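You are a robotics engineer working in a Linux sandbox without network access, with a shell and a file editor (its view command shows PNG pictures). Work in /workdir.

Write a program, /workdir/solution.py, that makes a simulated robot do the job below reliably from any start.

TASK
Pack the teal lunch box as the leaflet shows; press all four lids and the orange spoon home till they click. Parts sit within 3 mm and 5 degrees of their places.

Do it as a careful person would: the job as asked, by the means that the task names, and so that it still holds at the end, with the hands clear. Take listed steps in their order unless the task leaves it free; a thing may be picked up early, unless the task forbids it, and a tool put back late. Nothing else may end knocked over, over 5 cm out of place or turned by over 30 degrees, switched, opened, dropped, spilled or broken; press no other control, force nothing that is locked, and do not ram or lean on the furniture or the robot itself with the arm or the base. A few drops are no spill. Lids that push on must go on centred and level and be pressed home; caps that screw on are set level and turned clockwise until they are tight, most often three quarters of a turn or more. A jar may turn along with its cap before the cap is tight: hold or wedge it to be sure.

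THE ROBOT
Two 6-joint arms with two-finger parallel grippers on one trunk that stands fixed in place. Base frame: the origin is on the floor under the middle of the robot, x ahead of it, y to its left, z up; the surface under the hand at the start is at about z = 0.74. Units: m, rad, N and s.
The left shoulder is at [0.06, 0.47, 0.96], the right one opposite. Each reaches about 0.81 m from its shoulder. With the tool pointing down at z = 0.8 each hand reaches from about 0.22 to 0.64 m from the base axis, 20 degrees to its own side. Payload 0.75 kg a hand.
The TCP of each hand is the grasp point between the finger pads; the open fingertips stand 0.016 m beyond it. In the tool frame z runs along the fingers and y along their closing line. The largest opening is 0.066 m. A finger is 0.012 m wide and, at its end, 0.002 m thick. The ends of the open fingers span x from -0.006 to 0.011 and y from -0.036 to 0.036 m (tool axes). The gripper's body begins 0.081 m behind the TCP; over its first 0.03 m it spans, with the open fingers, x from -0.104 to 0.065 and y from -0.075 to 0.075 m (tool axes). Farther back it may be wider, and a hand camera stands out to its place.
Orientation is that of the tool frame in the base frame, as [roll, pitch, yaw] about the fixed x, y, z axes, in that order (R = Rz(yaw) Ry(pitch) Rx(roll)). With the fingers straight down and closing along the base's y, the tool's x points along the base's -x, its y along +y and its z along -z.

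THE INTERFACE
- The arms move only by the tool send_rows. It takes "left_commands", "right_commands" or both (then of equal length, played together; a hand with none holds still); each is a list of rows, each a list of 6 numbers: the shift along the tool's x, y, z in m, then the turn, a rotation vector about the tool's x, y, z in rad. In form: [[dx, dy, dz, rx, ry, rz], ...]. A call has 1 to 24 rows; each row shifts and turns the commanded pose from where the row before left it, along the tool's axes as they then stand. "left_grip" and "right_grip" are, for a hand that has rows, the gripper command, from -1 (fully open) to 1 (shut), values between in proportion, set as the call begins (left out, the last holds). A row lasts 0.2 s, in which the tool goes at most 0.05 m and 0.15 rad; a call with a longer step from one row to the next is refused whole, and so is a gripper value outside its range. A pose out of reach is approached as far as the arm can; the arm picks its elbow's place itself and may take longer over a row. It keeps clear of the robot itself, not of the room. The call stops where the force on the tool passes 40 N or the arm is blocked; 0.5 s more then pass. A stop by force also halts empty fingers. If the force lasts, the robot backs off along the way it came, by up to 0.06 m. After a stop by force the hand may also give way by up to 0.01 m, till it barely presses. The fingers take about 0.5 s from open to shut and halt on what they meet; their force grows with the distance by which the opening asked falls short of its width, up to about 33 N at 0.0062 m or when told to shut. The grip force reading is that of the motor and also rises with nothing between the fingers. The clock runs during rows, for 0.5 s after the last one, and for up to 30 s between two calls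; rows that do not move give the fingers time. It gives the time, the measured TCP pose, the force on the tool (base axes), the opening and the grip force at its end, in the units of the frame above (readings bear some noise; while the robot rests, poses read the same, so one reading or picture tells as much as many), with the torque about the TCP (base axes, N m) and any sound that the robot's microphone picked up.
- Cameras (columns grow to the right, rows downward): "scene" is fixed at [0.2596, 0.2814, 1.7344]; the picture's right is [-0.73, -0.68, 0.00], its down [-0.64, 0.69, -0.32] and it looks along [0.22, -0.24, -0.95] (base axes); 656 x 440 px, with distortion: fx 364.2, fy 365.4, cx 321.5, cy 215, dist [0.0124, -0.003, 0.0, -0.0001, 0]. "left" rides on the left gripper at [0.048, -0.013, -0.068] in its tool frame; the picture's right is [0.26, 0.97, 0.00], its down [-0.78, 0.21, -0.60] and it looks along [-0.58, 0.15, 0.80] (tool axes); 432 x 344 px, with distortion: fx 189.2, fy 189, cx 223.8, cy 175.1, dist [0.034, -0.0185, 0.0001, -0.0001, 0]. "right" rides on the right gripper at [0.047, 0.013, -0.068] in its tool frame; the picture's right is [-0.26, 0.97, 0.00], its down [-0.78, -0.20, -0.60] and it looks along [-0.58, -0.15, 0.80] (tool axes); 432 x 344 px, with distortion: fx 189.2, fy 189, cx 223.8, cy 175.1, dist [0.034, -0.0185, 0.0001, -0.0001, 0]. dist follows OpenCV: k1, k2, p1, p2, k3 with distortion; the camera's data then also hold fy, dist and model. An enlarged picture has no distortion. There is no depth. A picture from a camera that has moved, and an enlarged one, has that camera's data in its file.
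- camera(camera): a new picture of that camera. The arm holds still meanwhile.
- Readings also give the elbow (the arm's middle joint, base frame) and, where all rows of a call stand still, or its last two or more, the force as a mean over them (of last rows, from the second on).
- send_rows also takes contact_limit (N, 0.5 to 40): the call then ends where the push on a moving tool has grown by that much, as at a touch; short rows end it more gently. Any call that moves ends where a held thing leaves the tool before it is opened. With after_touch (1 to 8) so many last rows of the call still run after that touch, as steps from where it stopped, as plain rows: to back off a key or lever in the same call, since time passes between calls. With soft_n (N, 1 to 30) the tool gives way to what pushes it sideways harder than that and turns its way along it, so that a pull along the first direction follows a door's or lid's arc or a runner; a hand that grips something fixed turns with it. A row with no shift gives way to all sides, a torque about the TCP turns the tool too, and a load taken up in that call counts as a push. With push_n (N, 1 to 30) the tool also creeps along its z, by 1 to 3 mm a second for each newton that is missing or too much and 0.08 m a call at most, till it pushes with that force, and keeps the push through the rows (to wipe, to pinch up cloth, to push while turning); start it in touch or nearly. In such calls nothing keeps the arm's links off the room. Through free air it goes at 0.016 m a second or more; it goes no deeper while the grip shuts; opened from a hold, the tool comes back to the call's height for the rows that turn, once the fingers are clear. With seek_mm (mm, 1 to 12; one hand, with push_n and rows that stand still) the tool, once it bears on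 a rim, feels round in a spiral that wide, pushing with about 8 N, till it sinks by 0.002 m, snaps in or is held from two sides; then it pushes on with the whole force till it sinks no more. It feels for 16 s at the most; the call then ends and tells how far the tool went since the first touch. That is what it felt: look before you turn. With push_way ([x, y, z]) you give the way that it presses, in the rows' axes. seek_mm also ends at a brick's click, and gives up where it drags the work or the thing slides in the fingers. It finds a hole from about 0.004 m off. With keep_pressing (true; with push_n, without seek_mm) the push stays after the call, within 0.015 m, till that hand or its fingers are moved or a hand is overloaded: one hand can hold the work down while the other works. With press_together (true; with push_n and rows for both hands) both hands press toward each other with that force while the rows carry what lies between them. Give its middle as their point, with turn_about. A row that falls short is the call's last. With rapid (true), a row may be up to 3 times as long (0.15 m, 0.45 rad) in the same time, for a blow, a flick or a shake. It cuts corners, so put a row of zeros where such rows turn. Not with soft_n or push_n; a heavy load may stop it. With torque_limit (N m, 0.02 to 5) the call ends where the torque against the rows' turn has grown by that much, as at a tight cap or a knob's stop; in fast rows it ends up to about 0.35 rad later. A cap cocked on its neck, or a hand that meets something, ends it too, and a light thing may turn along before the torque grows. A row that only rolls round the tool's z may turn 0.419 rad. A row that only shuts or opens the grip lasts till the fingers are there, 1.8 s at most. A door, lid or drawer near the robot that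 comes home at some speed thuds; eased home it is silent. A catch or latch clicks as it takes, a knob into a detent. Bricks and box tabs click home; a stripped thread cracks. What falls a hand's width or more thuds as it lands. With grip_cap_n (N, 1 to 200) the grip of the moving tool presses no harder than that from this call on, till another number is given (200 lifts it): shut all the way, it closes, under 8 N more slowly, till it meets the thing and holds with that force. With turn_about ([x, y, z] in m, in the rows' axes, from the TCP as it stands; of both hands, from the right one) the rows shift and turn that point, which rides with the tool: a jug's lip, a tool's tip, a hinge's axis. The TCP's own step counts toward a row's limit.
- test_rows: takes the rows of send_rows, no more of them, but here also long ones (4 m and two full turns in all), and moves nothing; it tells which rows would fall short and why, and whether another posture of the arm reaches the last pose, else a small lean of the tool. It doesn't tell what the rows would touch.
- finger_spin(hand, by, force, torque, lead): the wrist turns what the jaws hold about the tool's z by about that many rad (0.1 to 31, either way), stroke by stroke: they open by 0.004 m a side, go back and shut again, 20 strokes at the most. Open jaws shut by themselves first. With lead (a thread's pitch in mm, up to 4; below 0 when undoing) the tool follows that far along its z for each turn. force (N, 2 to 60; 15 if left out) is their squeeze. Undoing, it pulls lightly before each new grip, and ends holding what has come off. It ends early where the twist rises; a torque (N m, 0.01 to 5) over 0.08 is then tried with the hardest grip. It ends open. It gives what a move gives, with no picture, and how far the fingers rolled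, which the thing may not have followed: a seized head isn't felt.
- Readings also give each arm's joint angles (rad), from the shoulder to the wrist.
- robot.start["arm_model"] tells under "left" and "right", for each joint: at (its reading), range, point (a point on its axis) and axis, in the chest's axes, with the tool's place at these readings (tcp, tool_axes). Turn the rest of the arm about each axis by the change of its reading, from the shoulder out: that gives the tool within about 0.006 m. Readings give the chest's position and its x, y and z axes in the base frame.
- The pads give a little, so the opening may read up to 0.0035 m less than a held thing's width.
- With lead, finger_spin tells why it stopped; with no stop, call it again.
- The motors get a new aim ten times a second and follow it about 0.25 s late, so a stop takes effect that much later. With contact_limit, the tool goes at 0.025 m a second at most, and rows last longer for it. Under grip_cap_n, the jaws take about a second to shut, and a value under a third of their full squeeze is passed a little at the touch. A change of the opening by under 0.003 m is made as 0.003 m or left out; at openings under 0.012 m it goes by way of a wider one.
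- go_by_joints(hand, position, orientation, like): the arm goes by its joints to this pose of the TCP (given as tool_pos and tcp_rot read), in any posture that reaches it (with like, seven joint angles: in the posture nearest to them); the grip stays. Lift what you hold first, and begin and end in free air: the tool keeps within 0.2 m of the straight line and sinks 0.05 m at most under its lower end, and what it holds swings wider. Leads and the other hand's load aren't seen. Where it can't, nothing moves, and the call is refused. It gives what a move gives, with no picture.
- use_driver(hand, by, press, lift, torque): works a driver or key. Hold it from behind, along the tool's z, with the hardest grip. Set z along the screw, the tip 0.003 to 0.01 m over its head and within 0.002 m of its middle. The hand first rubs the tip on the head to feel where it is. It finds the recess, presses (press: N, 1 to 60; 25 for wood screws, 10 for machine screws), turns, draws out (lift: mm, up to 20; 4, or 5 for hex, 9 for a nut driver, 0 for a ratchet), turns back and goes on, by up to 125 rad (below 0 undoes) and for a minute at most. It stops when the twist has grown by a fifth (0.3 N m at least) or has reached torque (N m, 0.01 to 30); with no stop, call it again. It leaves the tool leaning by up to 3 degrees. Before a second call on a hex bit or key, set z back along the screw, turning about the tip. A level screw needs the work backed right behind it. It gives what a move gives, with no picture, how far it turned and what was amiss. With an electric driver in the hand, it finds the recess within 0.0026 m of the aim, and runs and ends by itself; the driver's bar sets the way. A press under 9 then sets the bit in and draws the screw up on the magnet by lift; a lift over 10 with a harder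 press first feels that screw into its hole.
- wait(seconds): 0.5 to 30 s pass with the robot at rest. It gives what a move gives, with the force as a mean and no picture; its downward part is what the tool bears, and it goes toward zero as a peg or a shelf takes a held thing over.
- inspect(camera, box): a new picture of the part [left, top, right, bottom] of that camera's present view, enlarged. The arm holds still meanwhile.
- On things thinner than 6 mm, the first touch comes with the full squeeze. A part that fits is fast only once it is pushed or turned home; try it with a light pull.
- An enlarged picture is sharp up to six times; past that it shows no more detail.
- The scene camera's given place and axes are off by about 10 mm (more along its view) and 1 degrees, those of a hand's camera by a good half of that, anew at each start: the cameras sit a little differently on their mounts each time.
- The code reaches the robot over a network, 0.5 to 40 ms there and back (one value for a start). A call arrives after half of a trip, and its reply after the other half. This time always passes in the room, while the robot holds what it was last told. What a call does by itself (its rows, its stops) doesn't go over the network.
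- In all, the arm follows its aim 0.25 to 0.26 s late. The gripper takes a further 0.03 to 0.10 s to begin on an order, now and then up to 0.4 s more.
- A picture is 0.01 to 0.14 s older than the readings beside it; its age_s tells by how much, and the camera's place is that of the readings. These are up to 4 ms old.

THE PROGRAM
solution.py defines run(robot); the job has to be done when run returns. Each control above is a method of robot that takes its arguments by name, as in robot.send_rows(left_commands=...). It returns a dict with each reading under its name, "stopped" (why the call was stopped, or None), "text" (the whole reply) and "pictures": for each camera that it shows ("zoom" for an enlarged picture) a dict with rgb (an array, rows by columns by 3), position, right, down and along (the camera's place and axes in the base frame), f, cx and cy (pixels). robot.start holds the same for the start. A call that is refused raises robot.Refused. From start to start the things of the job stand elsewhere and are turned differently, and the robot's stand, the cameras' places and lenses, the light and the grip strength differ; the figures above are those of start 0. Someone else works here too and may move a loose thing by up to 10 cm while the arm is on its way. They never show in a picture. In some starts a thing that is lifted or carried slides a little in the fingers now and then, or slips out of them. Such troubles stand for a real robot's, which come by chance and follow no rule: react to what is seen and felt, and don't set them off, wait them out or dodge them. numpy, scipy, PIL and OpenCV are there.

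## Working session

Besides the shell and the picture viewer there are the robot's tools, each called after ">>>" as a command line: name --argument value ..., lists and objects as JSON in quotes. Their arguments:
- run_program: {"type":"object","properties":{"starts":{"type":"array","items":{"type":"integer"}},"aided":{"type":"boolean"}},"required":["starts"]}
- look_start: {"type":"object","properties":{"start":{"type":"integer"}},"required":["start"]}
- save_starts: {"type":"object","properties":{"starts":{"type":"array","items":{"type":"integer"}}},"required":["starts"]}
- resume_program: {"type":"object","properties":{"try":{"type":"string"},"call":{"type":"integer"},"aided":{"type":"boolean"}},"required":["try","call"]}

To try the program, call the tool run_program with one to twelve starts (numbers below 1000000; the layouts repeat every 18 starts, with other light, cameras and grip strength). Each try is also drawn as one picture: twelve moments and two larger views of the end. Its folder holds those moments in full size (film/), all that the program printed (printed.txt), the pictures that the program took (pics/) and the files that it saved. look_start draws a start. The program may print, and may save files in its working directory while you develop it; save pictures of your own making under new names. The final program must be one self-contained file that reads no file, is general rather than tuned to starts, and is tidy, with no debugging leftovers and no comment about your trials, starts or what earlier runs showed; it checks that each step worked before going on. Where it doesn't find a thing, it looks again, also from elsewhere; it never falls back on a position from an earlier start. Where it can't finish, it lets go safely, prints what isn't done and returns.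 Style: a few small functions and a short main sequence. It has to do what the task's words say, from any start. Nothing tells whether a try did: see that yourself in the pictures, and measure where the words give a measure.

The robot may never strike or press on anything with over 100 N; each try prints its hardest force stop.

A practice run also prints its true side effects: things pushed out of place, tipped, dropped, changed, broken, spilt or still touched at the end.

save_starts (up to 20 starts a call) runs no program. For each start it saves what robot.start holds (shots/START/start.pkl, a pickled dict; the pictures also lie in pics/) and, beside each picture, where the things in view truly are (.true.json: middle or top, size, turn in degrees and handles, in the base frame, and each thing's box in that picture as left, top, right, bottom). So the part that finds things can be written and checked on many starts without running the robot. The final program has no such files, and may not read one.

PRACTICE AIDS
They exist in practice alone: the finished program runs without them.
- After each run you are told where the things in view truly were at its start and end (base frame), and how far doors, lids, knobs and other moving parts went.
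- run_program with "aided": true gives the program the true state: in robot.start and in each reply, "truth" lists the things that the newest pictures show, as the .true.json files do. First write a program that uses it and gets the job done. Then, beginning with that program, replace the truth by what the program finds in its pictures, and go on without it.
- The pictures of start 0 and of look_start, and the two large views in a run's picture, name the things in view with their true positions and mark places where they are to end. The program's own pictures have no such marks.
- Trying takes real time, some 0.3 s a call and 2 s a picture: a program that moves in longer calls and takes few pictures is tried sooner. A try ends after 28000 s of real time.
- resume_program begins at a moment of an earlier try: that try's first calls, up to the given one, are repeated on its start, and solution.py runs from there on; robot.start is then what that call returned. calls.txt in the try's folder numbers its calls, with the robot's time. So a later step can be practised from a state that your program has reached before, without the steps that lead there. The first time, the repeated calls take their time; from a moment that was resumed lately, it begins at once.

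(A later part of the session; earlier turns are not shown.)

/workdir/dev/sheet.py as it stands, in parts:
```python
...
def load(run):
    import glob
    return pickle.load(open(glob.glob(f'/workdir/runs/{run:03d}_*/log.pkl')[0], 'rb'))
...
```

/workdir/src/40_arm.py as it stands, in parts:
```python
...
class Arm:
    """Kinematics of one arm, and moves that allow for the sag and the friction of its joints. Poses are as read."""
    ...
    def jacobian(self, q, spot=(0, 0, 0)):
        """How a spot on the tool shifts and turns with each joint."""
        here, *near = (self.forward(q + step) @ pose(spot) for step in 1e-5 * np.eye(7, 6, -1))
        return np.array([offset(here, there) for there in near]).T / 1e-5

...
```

```bash
cd /workdir && ./p <<'EOF'
from w import *
np.set_printoptions(precision=0)
C = []; Wd = []; Q = []; first = []
for d in sorted(glob.glob('runs/029_*')):
    o = pickle.load(open(d + '/leads.pkl', 'rb'))
    for side in ('left', 'right'):
        e = [x for x in o if x[0] == side]
        first.append((e[0][3] - e[0][4]) * 1000)
        a, b = e[1::2], e[2::2]
        up = np.array([np.where(x[2] > 0, x[3] - x[4], y[3] - y[4]) for x, y in zip(a, b)]); dn = np.array([np.where(x[2] < 0, x[3] - x[4], y[3] - y[4]) for x, y in zip(a, b)])
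        C.append((up + dn) / 2 * 1000); Wd.append((up - dn) / 2 * 1000); Q.append([x[4] for x in a])
C, Wd, Q = map(np.array, (C, Wd, Q)); np.savez('/tmp/leads.npz', C=C, W=Wd, Q=Q)
print(np.round(Q[0], 2).tolist())
for j in (0, 1, 2, 3, 4, 5):
    print('joint', j, 'centre mean', C[..., j].mean(0), 'sd', C[..., j].std(0), '| half', Wd[..., j].mean(0), 'sd', Wd[..., j].std(0))
for j in (1, 2, 4):
    print('joint', j)
    for k in range(len(C)): print('  ', C[k, :, j], Wd[k, :, j], round(first[k][j]))
EOF
```

```text
[[0.74, 0.01, 2.17, 0.04, 1.03, 0.03], [0.74, 0.31, 1.75, 0.04, 1.14, -0.57], [0.74, 0.62, 1.25, 0.05, 1.33, 0.64], [0.74, 0.94, 0.67, 0.04, 1.59, 0.03], [0.74, 0.76, 1.13, 0.04, 0.6, 0.05], [0.6, 1.25, 0.25, -0.7, 1.58, 1.44], [0.13, 0.31, 1.75, 0.04, 0.93, 0.03], [0.71, 0.95, 0.83, 0.8, 1.38, -1.55]]
joint 0 centre mean [ 1. -0.  0.  0.  0.  0. -1.  0.] sd [2. 1. 1. 1. 1. 1. 2. 1.] | half [5. 5. 4. 4. 4. 4. 5. 4.] sd [2. 1. 1. 1. 1. 1. 2. 1.]
joint 1 centre mean [-13. -18. -22. -28. -26. -29. -19. -29.] sd [ 2.  1.  2.  3.  2. 22.  1.  3.] | half [ 9. 11. 13. 16. 16. 19. 11. 17.] sd [ 2.  2.  1.  3.  2. 12.  1.  2.]
joint 2 centre mean [-7. -6. -8. -4. -7.  3. -5. -2.] sd [ 2.  2.  3.  5.  3. 24.  2.  6.] | half [ 9.  9.  8.  9. 10. 11.  8. 10.] sd [ 2.  2.  3.  5.  4. 17.  2.  4.]
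joint 3 centre mean [-0.  1. -0.  0. -1. -7.  1.  7.] sd [2. 1. 2. 1. 4. 2. 2. 2.] | half [3. 2. 3. 4. 5. 4. 2. 3.] sd [1. 1. 1. 1. 3. 2. 1. 2.]
joint 4 centre mean [-1. -2. -1. -4. -6. -5. -4. -3.] sd [ 2.  2.  2.  3.  3. 10.  2.  2.] | half [3. 3. 2. 4. 4. 5. 1. 3.] sd [1. 2. 2. 3. 3. 8. 2. 2.]
joint 5 centre mean [ 2.  1.  1.  1.  2.  6. -1. -3.] sd [3. 2. 2. 2. 3. 7. 3. 2.] | half [ 3.  3.  5.  3.  0. -1.  3.  4.] sd [3. 2. 2. 1. 4. 6. 2. 2.]
joint 1
   [-11. -20. -22. -25. -28. -48. -17. -30.] [ 8. 10. 15. 17. 16.  5. 10. 15.] -4
   [-15. -18. -21. -32. -24. -32. -18. -24.] [10. 15. 14.  8. 16.  4. 11. 19.] -7
   [-12. -17. -21. -32. -26.  40. -20. -28.] [ 7. 10. 16. 14. 16. 45. 12. 17.] -7
   [-16. -17. -23. -25. -24. -37. -20. -31.] [ 8. 10. 12. 16. 16. 15. 13. 13.] -9
   [-12. -18. -24. -29. -25. -53. -22. -26.] [ 5. 12. 12. 18. 17. 22. 11. 18.] -5
   [-12. -20. -20. -29. -26. -29. -17. -30.] [12. 14. 13. 19. 16. 21.  8. 17.] -3
   [-14. -17. -25. -28. -26.  -5. -22. -27.] [ 9. 10. 14. 16. 14. 46. 11. 15.] -6
   [-13. -17. -22. -30. -27. -33. -20. -31.] [10.  9. 13. 16. 14. 13. 10. 15.] -3
   [-14. -20. -21. -28. -27. -32. -21. -35.] [ 9. 11. 12. 15. 18. 23. 12. 19.] -7
   [-13. -16. -24. -26. -27. -49. -19. -25.] [10. 12. 15. 17. 14. 23. 10. 17.] -5
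   [-11. -17. -21. -28. -29. -54. -19. -29.] [ 8.  8. 13. 19. 16. 11. 11. 15.] -9
   [-13. -17. -23. -32. -26. -46. -19. -33.] [ 9. 10. 15. 12. 19.  6. 10. 18.] -5
   [-14. -19. -23. -24. -22. -17. -19. -23.] [ 9. 13. 14. 16. 14. 25. 13. 16.] -4
   [-11. -19. -23. -29. -27. -29. -19. -28.] [ 7. 13. 15. 19. 13. 10. 11. 14.] -10
   [-13. -18. -19. -26. -24. -15. -18. -24.] [10. 12. 10. 18. 10. 25. 11. 17.] -5
   [-15. -17. -20. -21. -27. -24. -18. -32.] [10. 13. 13. 13. 22.  8. 11. 18.] -8
joint 2
   [ -8.  -3. -12. -11.  -7.  30.  -9.   4.] [  9.   7.  12.  13.   8. -21.   4.   6.] -2
   [ -5.  -6.  -8.   2. -10.   5.  -5.  -6.] [ 11.  11.   8.  -6.  10. -15.   8.  11.] -4
   [ -7.  -6.  -9.   2.  -9. -14.  -4.  -5.] [ 8.  8. 12.  5. 13. 31. 10. 14.] -1
   [ -5.  -6.  -7.  -8. -10.  13.  -5.   1.] [ 9.  7.  6.  9. 10.  7. 10.  3.] 0
   [-7. -6. -6. -2. -5. 44. -2. -4.] [ 5.  9.  6. 10. 11. 17.  7. 14.] -2
   [ -7.  -6. -14.  -2.  -8. -32. -10.  -1.] [12. 13.  7. 13. 14. 37.  4. 15.] -4
   [-7. -5. -3. -4. -8. 19. -2. -4.] [ 9.  8.  9. 12.  8. -8.  9.  7.] -2
   [-6. -9. -8.  0. -3. -5. -4.  3.] [10.  6. 11. 11.  9. 15.  7.  8.] -5
   [ -5.  -5. -11.  -2.  -7.  24.  -3.   9.] [10.  9.  7.  7. 12. -1. 13. 11.] 0
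   [-8. -7. -3. -5. -5. 22. -6. -8.] [ 9. 12. 11. 12.  7. 35.  9. 12.] -1
   [-10.  -6. -10.  -4.  -4.  20.  -7.  -1.] [ 8.  6.  8. 16.  9. 22.  9.  8.] 0
   [ -7.  -9.  -7.   3. -10.  19.  -5.   4.] [10.  9. 11.  5. 16. -5.  8. 13.] 0
   [ -6.  -3.  -7. -10. -15. -32.  -6. -12.] [10. 11.  8. 11.  9. 20. 10.  9.] 0
   [-6. -4. -7.  0. -5. -8. -7. -2.] [ 8. 11. 11. 14.  5.  1.  8.  4.] 1
   [-11.  -4. -10.  -9.  -8. -33.  -7.  -9.] [ 9. 11.  1. 14.  1. 27.  7. 10.] -2
   [ -2.  -6. -10. -16.  -6. -32.  -5.   6.] [10. 11.  6.  3. 18. 18. 10. 11.] -3
joint 4
   [ -2.  -6.   2.   2.  -5. -19.   0.  -4.] [ 3.  3.  4.  9.  3. -7. -3.  2.] 0
   [  0.  -0.  -2.  -7.  -6. -10.  -8.  -1.] [ 6.  5. -0. -5.  3. -5.  2. -0.] 0
   [-2. -4. -1. -8. -3.  3. -3. -2.] [ 2.  0.  5.  2.  5. 14.  2.  5.] -1
   [ -4.  -1.   0.  -3.  -6. -11.  -6.  -2.] [ 5.  3.  2.  4.  6.  1.  3. -3.] -2
   [  0.   0.  -1.  -4.  -8. -22.  -2.  -2.] [2. 3. 2. 4. 6. 5. 1. 5.] -2
   [-1. -1.  4. -6. -7.  9. -2. -2.] [ 3.  5.  1.  4.  7. 19. -3.  6.] 2
   [  0.  -4.  -5.  -5.  -7. -11.  -6.  -2.] [ 4.  2.  3.  3.  3. -4.  1.  2.] 0
   [ -1.   2.  -1.  -6. -13.  -1.  -6.  -5.] [ 3. -1.  3.  5.  3.  5.  0.  2.] 2
   [ -1.  -4.  -0.  -6.  -4. -13.  -6.  -5.] [ 4.  3.  0.  3.  3. -1.  5.  3.] 0
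   [  3.  -1.  -5.  -3.  -7. -12.  -3.  -3.] [ 4.  6.  5.  6.  3. 16.  1.  5.] 2
   [ 0. -2.  0. -4. -8. -8. -4. -2.] [ 2.  1.  3.  7.  2. 10.  3.  5.] 0
   [ -1.   1.  -1.  -8.  -4. -13.  -5.  -6.] [ 3.  3.  3. -2.  6. -3.  1.  3.] -2
   [-2. -3. -3. -2.  1.  9. -6.  2.] [4. 4. 2. 5. 5. 9. 3. 3.] -2
   [-2. -2. -3. -5. -9.  0. -4. -3.] [ 3.  6.  7.  8. -1. -0.  3.  2.] -2
   [ 6. -4. -1. -2. -7.  7. -4. -1.] [ 1.  3. -4.  3. -3. 15. -3.  6.] -1
   [-4. -3. -0.  2. -7.  9. -5. -7.] [ 5.  6.  2.  1.  9. 10.  5.  0.] 2
```

```bash
cd /workdir && ./p <<'EOF'
from w import *
np.set_printoptions(precision=1)
D = np.load('/tmp/leads.npz'); C, W, Q = D['C'], D['W'], D['Q']
keep = [0, 1, 2, 3, 4, 6, 7]
class F: start = pickle.load(open('shots/0/start.pkl', 'rb'))
h = Arm(F, 'left'); print(h.upper, h.fore, h.length)
c, w, q = C.mean(0)[keep], W.mean(0)[keep], Q.mean(0)[keep]
for spot in ((0, 0, -0.18), (0, 0, -0.13), (0, 0, -0.1), (0, 0, -0.07), (0.01, 0, -0.1), (-0.01, 0, -0.1)):
    J = np.array([h.jacobian(x, spot)[2] for x in q])
    k = (J * c).sum(0) / ((J * J).sum(0) + 1e-9)
    print(spot, k, 'rms', np.sqrt(((J * k - c) ** 2).mean(0)))
J = np.array([h.jacobian(x, (0, 0, -0.1))[2] for x in q]); k = (J * c).sum(0) / ((J * J).sum(0) + 1e-9)
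for j in range(1, 6):
    print(j, c[:, j], (J * k)[:, j], 'half', w[:, j], np.polyfit(np.abs(J * k)[:, j], w[:, j], 1).round(2) if j < 5 else '')
EOF
```

```text
0.3058525134766756 0.3000617603094403 0.1997549749067592
(0, 0, -0.18) [  0.   46.6  19.8 508.8 468.8   0. ] rms [0.6 1.2 2.2 0.7 2.7 1.7]
(0, 0, -0.13) [  0.   46.2  19.5 144.1 132.8   0. ] rms [0.6 1.2 2.1 0.7 2.7 1.7]
(0, 0, -0.1) [  0.   45.9  19.3 100.8  92.8   0. ] rms [0.6 1.3 2.1 0.7 2.7 1.7]
(0, 0, -0.07) [ 0.  45.6 19.1 77.5 71.4  0. ] rms [0.6 1.4 2.1 0.7 2.7 1.7]
(0.01, 0, -0.1) [   0.    46.6   19.8  107.2   57.3 -251.2] rms [0.6 1.2 2.2 1.  3.3 1.7]
(-0.01, 0, -0.1) [  0.   45.2  18.8  92.8 100.  251.2] rms [0.6 1.4 2.1 0.6 2.2 1.7]
1 [-12.9 -17.9 -22.  -27.8 -25.9 -19.3 -28.5] [-13.8 -18.6 -23.1 -26.2 -27.3 -19.7 -26.4] half [ 8.6 11.4 13.5 15.8 15.7 11.1 16.6] [0.6 0.2]
2 [-6.6 -5.7 -8.1 -4.1 -7.5 -5.4 -1.6] [-4.7 -5.  -5.4 -5.7 -6.6 -5.4 -5.8] half [9.2 9.3 8.4 9.4 9.9 8.2 9.6] [0.5 6.4]
3 [-0.5  1.1 -0.5  0.4 -0.8  1.3  7. ] [0.3 0.3 0.4 0.4 0.2 0.3 6.9] half [3.  2.5 2.9 3.7 4.9 2.  3.1] [-0.   3.2]
4 [-0.6 -2.  -1.  -4.1 -6.2 -4.3 -2.8] [ 0.4  0.5  0.6  0.6 -5.6 -1.4  0.7] half [3.4 3.3 2.5 3.6 3.8 1.4 2.8] [0.1 2.8]
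5 [ 1.6  0.6  1.2  1.   2.  -1.4 -2.9] [0. 0. 0. 0. 0. 0. 0.] half [3.2 3.5 4.8 3.2 0.4 2.7 4.4] 
```

```bash
cd /workdir && wc -l src/*.py && cat src/10_basics.py src/40_arm.py
```

```text
  124 src/10_basics.py
  199 src/20_shapes.py
  286 src/30_vision.py
  380 src/40_arm.py
  182 src/50_bench.py
  176 src/60_plan.py
  374 src/70_work.py
   66 src/80_jobs.py
   36 src/90_main.py
 1823 total
"""Packs the teal lunch box as its leaflet shows.

The hand cameras fit the outlines of known shapes to their pictures. This keeps one map of all things and tells where
each hand truly is in it. One hand fetches a part and puts it in while the other one watches.
"""
from collections import namedtuple
from contextlib import suppress
from dataclasses import astuple, dataclass, replace
from itertools import combinations, product, takewhile

import cv2
import numpy as np
from scipy.spatial import ConvexHull
from scipy.spatial.transform import Rotation

MM = 0.001
DEG = np.pi / 180
TABLE = 0.74
inv = np.linalg.inv
norm = np.linalg.norm


class Trouble(Exception):
    """A step did not work."""


class BadHold(Trouble):
    """A thing has to be set down and taken anew."""


# ---------------------------------------------------------------- poses

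def turn(vector):
    return cv2.Rodrigues(np.array(vector, float))[0]


def about_x(angle):
    return turn((angle, 0, 0))


def about_y(angle):
    return turn((0, angle, 0))


def about_z(angle):
    return turn((0, 0, angle))


def pose(position=(0, 0, 0), rotation=np.eye(3)):
    matrix = np.eye(4)
    matrix[:3, :3], matrix[:3, 3] = rotation, position
    return matrix


def flat(x, y, z, yaw=0.0):
    return pose((x, y, z), about_z(yaw))


def raised(matrix, height):
    return pose((0, 0, height)) @ matrix


def at(x=0, y=0, z=0, yaw=0, tilt=0):
    """A pose given in mm and degrees."""
    return pose(np.array([x, y, z]) * MM, about_z(yaw * DEG) @ about_y(tilt * DEG))


def about(point, rotation):
    return pose(point - rotation @ point, rotation)


def yaw_of(matrix):
    return np.arctan2(matrix[1, 0] - matrix[0, 1], matrix[0, 0] + matrix[1, 1])


def wrap(angle, period=2 * np.pi):
    return (angle + period / 2) % period - period / 2


def apply(matrix, points):
    return np.asarray(points) @ matrix[:3, :3].T + matrix[:3, 3]


def apply_each(matrices, points):
    return points @ matrices[..., :3, :3].swapaxes(-1, -2) + matrices[..., None, :3, 3]


def offset(a, b):
    """Shift and turn, in the outer axes, that lead from pose a to pose b."""
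    return np.concatenate([b[:3, 3] - a[:3, 3], Rotation.from_matrix(b[:3, :3] @ a[:3, :3].T).as_rotvec()])


def moved(a, step):
    return pose(a[:3, 3] + step[:3], turn(step[3:]) @ a[:3, :3])


def spread(*values):
    """Three lengths in mm and three angles in degrees, in m and rad."""
    return np.array(values, float) * np.repeat([MM, DEG], 3)


def grid(reaches, steps):
    """Points about the origin, so far along each axis and so far apart."""
    axes = [np.arange(-(reach // step), reach // step + 1) * step for reach, step in np.broadcast(reaches, steps)]
    return np.stack(np.meshgrid(*axes), -1).reshape(-1, len(axes))


class Frame:
    """A pose, in the room or in a parent frame."""

    found = True

    def __init__(self, local, parent=None):
        self.local, self.parent = local, parent

    @property
    def pose(self):
        return self.local if self.parent is None else self.parent.pose @ self.local

    def chain(self):
        return [self] + (self.parent.chain() if self.parent else [])

    def attach(self, parent):
        self.local, self.parent = (inv(parent.pose) @ self.pose if parent else self.pose), parent


# ---------------------------------------------------------------- arms and hands

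FAST, GENTLE, SLOW = 0.2, 0.06, 0.025  # m/s
TIP = np.array([3.8, 0, 16]) * MM  # the point between the fingertips
WIDE_OPEN = 65.9 * MM
ARM_JOINTS = np.array([1, 1, 1, 0, 0, 0])
WRIST_BAND = 0.009  # the wrist moves in jerks of about this size


class Link:
    """The robot's controls, with a count of the clicks that it has heard."""

    def __init__(self, robot):
        self.robot, self.start, self.clicks = robot, robot.start, 0

    def call(self, control, **arguments):
        try:
            reply = getattr(self.robot, control)(**arguments)
        except self.robot.Refused as refusal:
            raise Trouble(f"the robot refused: {refusal}") from refusal
        self.clicks += any(sound in str(reply.get("heard")) for sound in ("snap", "click"))
        return reply


class Arm:
    """Kinematics of one arm, and moves that allow for the sag and the friction of its joints. Poses are as read."""

    STIFFNESS = np.array([43, 230, 180, 12, 60, 10])
    LEAD = np.array([[-5, -23, -7, -8, -12, -5], [5, 6, 15, 5, -2, 7]]) * 1e-3  # of a falling and a rising joint's aim

    def __init__(self, robot, side):
        self.robot, self.side, self.sign = robot, side, 1 if side == "right" else -1
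        model = robot.start["arm_model"][side]
        shoulder, elbow, wrist = np.array(model["point"])[[1, 3, 5]]
        self.shoulder = shoulder + robot.start["chest position"]
        self.upper, self.fore, self.length = norm(elbow - shoulder), norm(wrist - elbow), norm(model["tcp"] - wrist)
        self.bend = np.arctan2(norm((elbow - shoulder)[:2]), (elbow - shoulder)[2]) - model["at"][1]
        self.limits = np.delete(model["range"], 2, axis=0).T
        self.lead = self.LEAD
        self.note(robot.start)
        self.command = self.read

    def note(self, reply):
        """Takes the joint angles from both kinds of reading."""
        joints = np.delete(reply[self.side + "_joint angles"], 2)
        tool = pose(reply[self.side + "_tool_pos"], Rotation.from_euler("xyz", reply[self.side + "_tcp_rot"]).as_matrix())
        weights = np.repeat([3, 0.6], 3)
        slopes = self.jacobian(joints) * weights[:, None]
        self.q = joints + np.linalg.solve(slopes.T @ slopes + np.eye(6), slopes.T @ (weights * offset(self.forward(joints), tool)))
        self.read, self.width = self.forward(self.q), reply[self.side + "_grip_width"]

    def forward(self, q):
        base = about_z(self.sign * q[0])
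        upper, fore = base @ about_y(q[1] + self.bend), base @ about_y(q[1] + q[2])
        tool = fore @ about_z(self.sign * q[3]) @ about_y(q[4]) @ about_z(self.sign * q[5])
        return pose(self.shoulder + self.upper * upper[:, 2] + self.fore * fore[:, 2] + self.length * tool[:, 2], tool)

    def jacobian(self, q, spot=(0, 0, 0)):
        """How a spot on the tool shifts and turns with each joint."""
        here, *near = (self.forward(q + step) @ pose(spot) for step in 1e-5 * np.eye(7, 6, -1))
        return np.array([offset(here, there) for there in near]).T / 1e-5

    def solve(self, tool):
        """Joint angles for a tool pose, with the arm stretched toward it if it is too far."""
        to_wrist = tool[:3, 3] - self.length * tool[:3, 2] - self.shoulder
        heading, distance = np.arctan2(to_wrist[1], to_wrist[0]), norm(to_wrist)
        slope = np.arctan2(norm(to_wrist[:2]), to_wrist[2])
        upper, fore = (np.arccos(min((a * a + distance ** 2 - b * b) / (2 * a * distance), 1))
                       for a, b in ((self.upper, self.fore), (self.fore, self.upper)))
        m = (about_z(heading) @ about_y(slope + fore)).T @ tool[:3, :3]
        return np.array([self.sign * heading, slope - upper - self.bend, upper + fore + self.bend,
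                         self.sign * np.arctan2(m[1, 2], m[0, 2]), np.arccos(min(m[2, 2], 1)),
                         self.sign * np.arctan2(m[2, 1], -m[2, 0])])

    def slack(self, q):
        """How far the joints stay from their ends, from a stretched arm and from a straight wrist."""
        return min((q - self.limits[0]).min(), (self.limits[1] - q).min(), (q[2] - self.bend - 0.12) / 2, q[4] - 0.15)

    def nearest(self, tool, bend=-np.inf):
        """Joint angles for a tool pose that is drawn toward the shoulder as far as it is out of reach, and raised till the wrist has a bend."""
        inward = pose(0.002 * (self.shoulder - tool[:3, 3]) * (1, 1, 0))
        for _ in range(150):
            q = self.solve(tool)
            too_far = q[1] > self.limits[1, 1] - 0.015 or q[2] < self.bend + 0.14
            if not too_far and q[4] * np.cos(q[3]) > bend:
                break
            tool = inward @ tool if too_far else raised(tool, 2 * MM)
        return q

    def way(self, start, goal, speed):
        """Joint angles, row by row, for a straight way on which the tool turns about the vertical as its wrist allows."""
        shift, change = goal[:3, 3] - start[:3, 3], goal[:3, :3] @ start[:3, :3].T
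        short, bend = yaw_of(change), min(0.35, *(q[4] * np.cos(q[3]) for q in map(self.nearest, (start, goal)))) - 0.03
        tilt, ways = Rotation.from_matrix(about_z(-short) @ change).as_rotvec(), []
        for spin in (short, short - np.copysign(2 * np.pi, short))[:1 + (abs(short) > 0.05)]:
            count = int(max(norm(shift), 0.3 * (abs(spin) + norm(tilt))) / (0.2 * speed)) + 1
            steps = np.r_[0.5, np.ones(count - 1), 0.5] if speed > SLOW else np.ones(count)
            ways.append([self.nearest(pose(start[:3, 3] + s * shift, about_z(s * spin) @ turn(s * tilt) @ start[:3, :3]), bend)
                         for s in np.cumsum(steps) / count])
        return min(ways, key=lambda way: np.abs(np.diff([self.solve(start)] + way, axis=0)).sum())

    def send(self, aims, **options):
        """Commands these joint angles, row by row."""
        rows = []
        for aim in aims:
            step = offset(self.command, self.forward(np.clip(aim, self.limits[0] + 0.004, self.limits[1] - 0.004)))
            parts = int(max(norm(step[:3]) / 0.049, norm(step[3:]) / 0.148)) + 1
            for _ in range(parts):
                rows.append((step.reshape(2, 3) @ self.command[:3, :3] / parts).ravel().tolist())
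                self.command = moved(self.command, step / parts)
        for first in range(0, len(rows), 24):
            reply = self.robot.call("send_rows", **{self.side + "_commands": rows[first:first + 24]}, **options)
            self.note(reply)
            if reply["stopped"]:
                self.command = self.read
                raise Trouble(f"the {self.side} arm was stopped: {reply['stopped']}")
            if "out of reach" in reply["text"]:
                self.restart()
                raise Trouble(f"the {self.side} arm fell short")

    def restart(self):
        """Makes the present pose the commanded one, with the arm in its usual posture."""
        angles, like = Rotation.from_matrix(self.read[:3, :3]).as_euler("xyz"), np.insert(self.solve(self.read), 2, 0)
        with suppress(Trouble):
            self.note(self.robot.call("go_by_joints", hand=self.side, position=self.read[:3, 3].tolist(),
                                      orientation=angles.tolist(), like=like.tolist()))
        self.command = self.read

    def aims(self, way):
        """For each step of a way, aims that lead the joints by what they need to turn in that sense; and the last senses.

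        Where the shoulder or the elbow turns back in a slow move, its friction is first taken up gently.
        """
        steps, aim, last, sense = [], self.solve(self.command), self.q, np.zeros(6)
        for q in way:
            step = (q - last) * (np.abs(q - last) > 0.001)
            sense = np.where(step != 0, np.sign(step), sense)
            lead = np.where(sense > 0, self.lead[1], self.lead[0])
            slack = np.where(sense != 0, last + lead - aim, 0)
            gently = np.abs(slack[1:3]).max() > 0.014 and np.abs(step[:3]).max() < 0.025
            steps.append([aim + share * slack for share in (0.4, 0.75, 1) if gently] + [np.where(sense != 0, q + lead, aim)])
            aim, last = steps[-1][-1], last + step
        return steps, sense

    def steady(self, way, spot, wrist, band):
        """The way of a spot on the tool, with a wrist that keeps its angles while they are within band of the right ones."""
        slopes, steadied = self.jacobian(way[-1], spot)[:3, :3], []
        for q in way:
            wrist = np.clip(wrist, q[3:] - band, q[3:] + band)
            arm, place = q[:3], apply(self.forward(q), spot)
            for _ in range(3):
                arm = arm + np.linalg.solve(slopes, place - apply(self.forward(np.r_[arm, wrist]), spot))
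                arm[2] = max(arm[2], self.bend + 0.1)
            steadied.append(np.r_[arm, wrist])
        return np.array(steadied)

    def swoop(self, top, goal, spot, wrist):
        """Comes down from top to goal with the wrist at these angles, and learns the other joints' leads from how it ends."""
        descent = [self.nearest(top)] + self.way(top, goal, SLOW)
        for _ in range(3):
            wrong = np.abs(wrist - self.q[3:]) > WRIST_BAND
            if wrong.any() or norm((apply(self.read, spot) - apply(top, spot))[:2]) > 4 * MM:
                way = self.way(self.read, top, GENTLE)
                way.append(self.steady(descent[:1], spot, np.where(wrong, wrist, self.q[3:]), np.inf)[0])
                self.follow(np.vstack([self.steady(way[:-1], spot, self.q[3:], 0.06), way[-1]]), learn=np.r_[0, 0, 0, wrong])
        ascent, descent = (self.steady(way, spot, self.q[3:], np.inf) for way in (self.way(self.read, top, GENTLE), descent))
        way = np.vstack([ascent, descent[[0, 0, 0]], descent])
        if abs(descent[-1, 0] - self.q[0]) < 0.0006:
            way[:, 0] = self.q[0]
        else:
            way[len(ascent):, 0] = descent[-1, 0]
            way[len(ascent):len(ascent) + 3, 0] -= (0.014, 0.014, 0.007)
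        self.follow(way, learn=ARM_JOINTS)

    def follow(self, way, learn=0):
        """Goes along a way. The joints to learn adapt their leads to how they end."""
        steps, sense = self.aims(way)
        self.send(sum(steps, []) + steps[-1][-1:])
        change = 0.7 * learn * np.clip(way[-1] - self.q, -0.012, 0.012) * np.array([sense < 0, sense > 0])
        change[:, 1:3] = change[:, 1:3].sum(0)  # the arm's weight shifts both leads of the shoulder and the elbow alike
        self.lead = np.clip(self.lead + change, self.LEAD - 0.018, self.LEAD + 0.018)

    def relax(self):
        """Takes all strain off the tool where it stands."""
        self.send(np.linspace(self.solve(self.command), self.q + self.lead.mean(0), 4)[1:])

    def press(self, force, spot):
        """Presses down with a spot on the tool, harder and harder, till something clicks or gives way."""
        lag = -self.jacobian(self.q, spot)[2] / self.STIFFNESS
        start, clicks, height = self.q + self.lead.mean(0), self.robot.clicks, apply(self.read, spot)[2]
        try:
            for newtons in np.arange(4, force + 1, 4):
                self.send([start + (newtons - 2) * lag, start + newtons * lag])
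                if self.robot.clicks > clicks or apply(self.read, spot)[2] < height - 18 * MM:
                    break
        except Trouble:
            pass  # the robot's own limit on force has ended the push
        self.relax()


class Eye:
    """A camera on a tool, whose pose in the map is in some doubt, from 0 to 1."""

    def mount(self, robot, side, tool):
        self.robot, self.side, self.lens, self.load = robot, side, robot.start["pictures"][side], None
        axes = Rotation.from_matrix(np.transpose([self.lens[key] for key in ("right", "down", "along")])).as_matrix()
        place = pose(self.lens["position"], axes)
        self.tool = tool or Frame(place)
        self.camera = Frame(inv(self.tool.pose) @ place, self.tool)

    def picture(self, points=None):
        """A picture of the whole view, or of the part of it that shows these points."""
        whole = Picture(self.lens, self.camera)
        size, middle = whole.size, whole.size / 2
        if points is not None:
            pixels = np.clip(whole.project(points)[0], 0, size)
            size = size * np.clip(((np.ptp(pixels, axis=0) + 10 + 24 * self.doubt) / size).max(), 0.25, 1)
            middle = np.clip((pixels.min(0) + pixels.max(0)) / 2, size / 2, whole.size - size / 2)
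        box = np.round(np.r_[middle - size / 2, middle + size / 2]).astype(int).tolist()
        return Picture(self.robot.call("inspect", camera=self.side, box=box)["pictures"]["zoom"], self.camera)


class Overhead(Eye):
    """The fixed camera above the table."""

    def __init__(self, robot):
        self.mount(robot, "scene", None)
        self.doubt, self.fingers = 1, []

    def spread(self):
        return spread(4, 4, 12, 0.25, 0.25, 0.8) * (0.2 + self.doubt)

    def trust(self, doubt):
        self.doubt = doubt


class Hand(Arm, Eye):
    """An arm with its gripper and camera. Poses are those of the map: the bias is what the readings lack."""

    OPENINGS = (0, 4, 15.8, 33.1, 50, 65.9), (1, 0.9, 0.5, 0, -0.5, -1)

    def __init__(self, robot, side):
        self.memories, self.tool = [(np.eye(4), np.zeros(6), 1.0)], Frame(np.eye(4))  # readings with their bias and its doubt
        self.fingers, self.palm = [Body("finger", finger_shape(way)) for way in (1, -1)], Body("palm", palm_shape())
        self.parts = self.fingers + [self.palm]
        self.edges = [np.vstack([piece.edges(spacing) for piece in part.pieces])
                      for part, spacing in zip(self.parts, (4 * MM, 4 * MM, 12 * MM))]
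        for part in self.parts:
            part.parent = self.tool
        self.forearm = Body("forearm", forearm_shape())
        super().__init__(robot, side)
        self.mount(robot, side, self.tool)

    def note(self, reply):
        super().note(reply)
        self.bias, self.doubt = self.recall(self.read)
        self.tool.local = moved(self.read, self.bias)
        for finger, way in zip(self.fingers, (1, -1)):
            finger.local = pose((0, way * self.width / 2, 0))
        axes = about_z(self.sign * self.q[0]) @ about_y(self.q[1] + self.q[2] + np.pi)
        self.forearm.local = pose(apply(self.tool.pose, (0, 0, -self.length)), axes)

    def recall(self, tool):
        """The bias that was seen nearest to a tool pose, and the doubt in it."""
        readings, biases, doubts = map(np.array, zip(*self.memories))
        doubts += 4 * norm((readings - tool)[:, :3, 3], axis=1) + 0.5 * norm((readings - tool)[:, :3, :3], axis=(1, 2))
        return biases[doubts.argmin()], min(doubts.min(), 1)

    def spread(self):
        """How far off the tool's pose may be."""
        return spread(8, 8, 8, 1.8, 1.8, 1.8) * (0.12 + self.doubt)

    def trust(self, doubt):
        """Takes the tool's fitted pose as true, with some doubt left. What was seen before counts for less."""
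        self.bias, self.doubt = offset(self.read, self.tool.local), doubt
        self.memories = [(read, bias, max(old, 0.4, doubt) + 0.002) for read, bias, old in self.memories] + [(self.read, self.bias, doubt)]

    def reading(self, tool):
        return moved(tool, -self.recall(moved(tool, -self.bias))[0])

    def hull(self, width=None):
        """Points all over the gripper and its load, in the tool's axes."""
        half = (0, (self.width if width is None else width) / 2, 0)
        parts = [self.edges[0] + half, self.edges[1] - half, self.edges[2]]
        if self.load and width is None:
            parts += [apply(self.load.local, piece.edges(4 * MM)) for piece in self.load.pieces if piece.planes is not None]
        return np.vstack(parts)

    def strain(self, tools):
        """What it costs to take each of these tool poses: little, unless the arm is stretched or the wrist straight or wound up."""
        to_wrist = tools[..., :3, 3] - self.length * tools[..., :3, 2] - self.bias[:3] - self.shoulder
        distance, span = norm(to_wrist[..., :2], axis=-1), norm(to_wrist, axis=-1)
        roll, lean = ((to_wrist[..., :2] * tools[..., :2, axis]).sum(-1) / distance for axis in (0, 2))
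        roll /= norm(tools[..., :2, 0], axis=-1)
        fore = np.arccos(np.minimum((self.fore ** 2 + span ** 2 - self.upper ** 2) / (2 * self.fore * span), 1))
        bend = np.arctan2(-lean, -tools[..., 2, 2]) + np.pi - np.arctan2(distance, to_wrist[..., 2]) - fore
        return ((np.maximum(distance - 0.535, 0) / 0.025) ** 2 + (np.maximum(0.5 - bend, 0) / 0.1) ** 2 + 0.3 * (1 + roll)
                + 40 * ((distance > 0.59) | (roll > 0.85) | (bend < 0.2)))

    def route(self, goals, speed):
        stops = [self.read] + [self.reading(goal) for goal in goals]
        return [self.way(start, goal, speed) for start, goal in zip(stops, stops[1:])]

    def go(self, *goals, speed=GENTLE):
        self.follow(sum(self.route(goals, speed), []))

    def approach(self, top, goal, onward, spot, play):
        """Comes down on goal the same slow way again and again, till a spot on the tool ends within play of its place.

        The wrist is already set for the onward pose, so that it need not move on the way there.
        """
        for _ in range(4):
            self.swoop(self.reading(top), self.reading(goal), spot, self.nearest(self.reading(onward))[3:])
            if self.miss(goal, spot) < play:
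                break
        if self.miss(goal, spot) > 7 * MM:
            raise BadHold(f"the {self.side} hand does not get to where it should")

    def miss(self, goal, spot):
        """How far a spot on the tool lies from where it would with the tool at goal. Height counts for less."""
        return norm((apply(self.tool.pose, spot) - apply(goal, spot)) * (1, 1, 0.3))

    def lower(self, spot, *goals):
        """Brings a spot on the tool down through the goals in short stages. Tells whether nothing held it up."""
        stages = [stage for way in self.route(goals, SLOW) for stage in np.array_split(way, (len(way) + 1) // 2)]
        still = np.abs(stages[-1][-1] - self.q)[3:].max() < 3.5 * WRIST_BAND
        way = self.steady(np.vstack(stages), spot, self.q[3:], np.inf if still else 1.5 * WRIST_BAND)
        way[:, 0] = np.where(np.maximum.accumulate(np.abs(way[:, 0] - self.q[0])) < 0.002, self.q[0], way[:, 0])
        steps, slopes, trim = self.aims(way)[0], self.jacobian(way[-1], spot)[:3, :3], np.zeros(3)
        for stage in stages:
            self.send([aim + np.r_[np.linalg.solve(slopes, trim), 0, 0, 0] for _ in stage for aim in steps.pop(0)])
            miss = apply(self.forward(stage[-1]), spot) - apply(self.read, spot)
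            if miss[2] < -5 * MM:
                return False
            trim = np.clip(trim + 0.6 * miss, -3 * MM, 3 * MM)
        return True

    def wriggle(self, spot, goal, sway):
        """Takes a spot on the tool a short way down, while the arm's turn and the wrist's bend sway it to and fro."""
        way = self.steady(np.linspace(self.q, self.nearest(self.reading(goal)), 21)[1:], spot, self.q[3:], np.inf)
        swing = np.linalg.solve(self.jacobian(self.q, spot)[:2, [0, 4]], sway[:2])
        way[:, [0, 4]] += np.outer(np.sin(np.arange(1, 21) * np.pi / 4), swing)
        self.follow(way)

    def shift(self, goal, spot):
        """Takes a spot on the tool a short way, with a still wrist."""
        self.follow(self.steady(self.route([goal], SLOW)[0], spot, self.q[3:], np.inf))

    def holds(self, width):
        return max(width - 5 * MM, 0.9 * MM) < self.width < width + 4 * MM

    def grip(self, width, squeeze=200):
        order = float(np.interp(width / MM, *self.OPENINGS))
        self.send([self.solve(self.command)] * (3 if squeeze > 8 else 9), grip_cap_n=squeeze, **{self.side + "_grip": order})

    def view(self, spot, distance, elevation, aside=0):
        """The tool pose from which the camera sees spot clear of the fingers, drawn toward the shoulder if need be."""
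        x, y, _ = spot - self.shoulder
        eye = spot - distance * about_z(np.arctan2(y, x) + aside * DEG) @ about_y(elevation * DEG)[:, 0]
        for _ in range(30):
            x, y, z = spot - eye
            rotation = about_z(np.arctan2(y, x)) @ about_y(np.pi / 2 + np.arctan2(-z, np.hypot(x, y)) + 17 * DEG)
            tool = pose(eye - rotation @ self.camera.local[:3, 3], rotation)
            if self.slack(self.solve(self.reading(tool))) > 0.15:
                break
            eye = eye + 0.04 * (self.shoulder + (0.2, 0, 0.15) - eye)
        return tool

    def find_mount(self):
        """Finds from the empty fingers how the camera sits on the gripper. Tells whether they showed well enough."""
        picture = self.picture()
        guess, lines = Guess({self.camera: spread(5, 5, 5, 0.4, 0.4, 0.4)}), trace(picture, self.fingers, self.parts, spacing=2)
        shifts, _ = best_shifts([(picture, lines, 1)], grid([15 * MM] * 3, 1.2 * MM), 3)
        self.camera.local = pose(-shifts[0] @ self.tool.pose[:3, :3]) @ self.camera.local
        found = min(match.share for match in fit([picture], self.fingers, self.parts, guess).values()) > 0.55
        if not found:
            guess.undo()
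        return found
```

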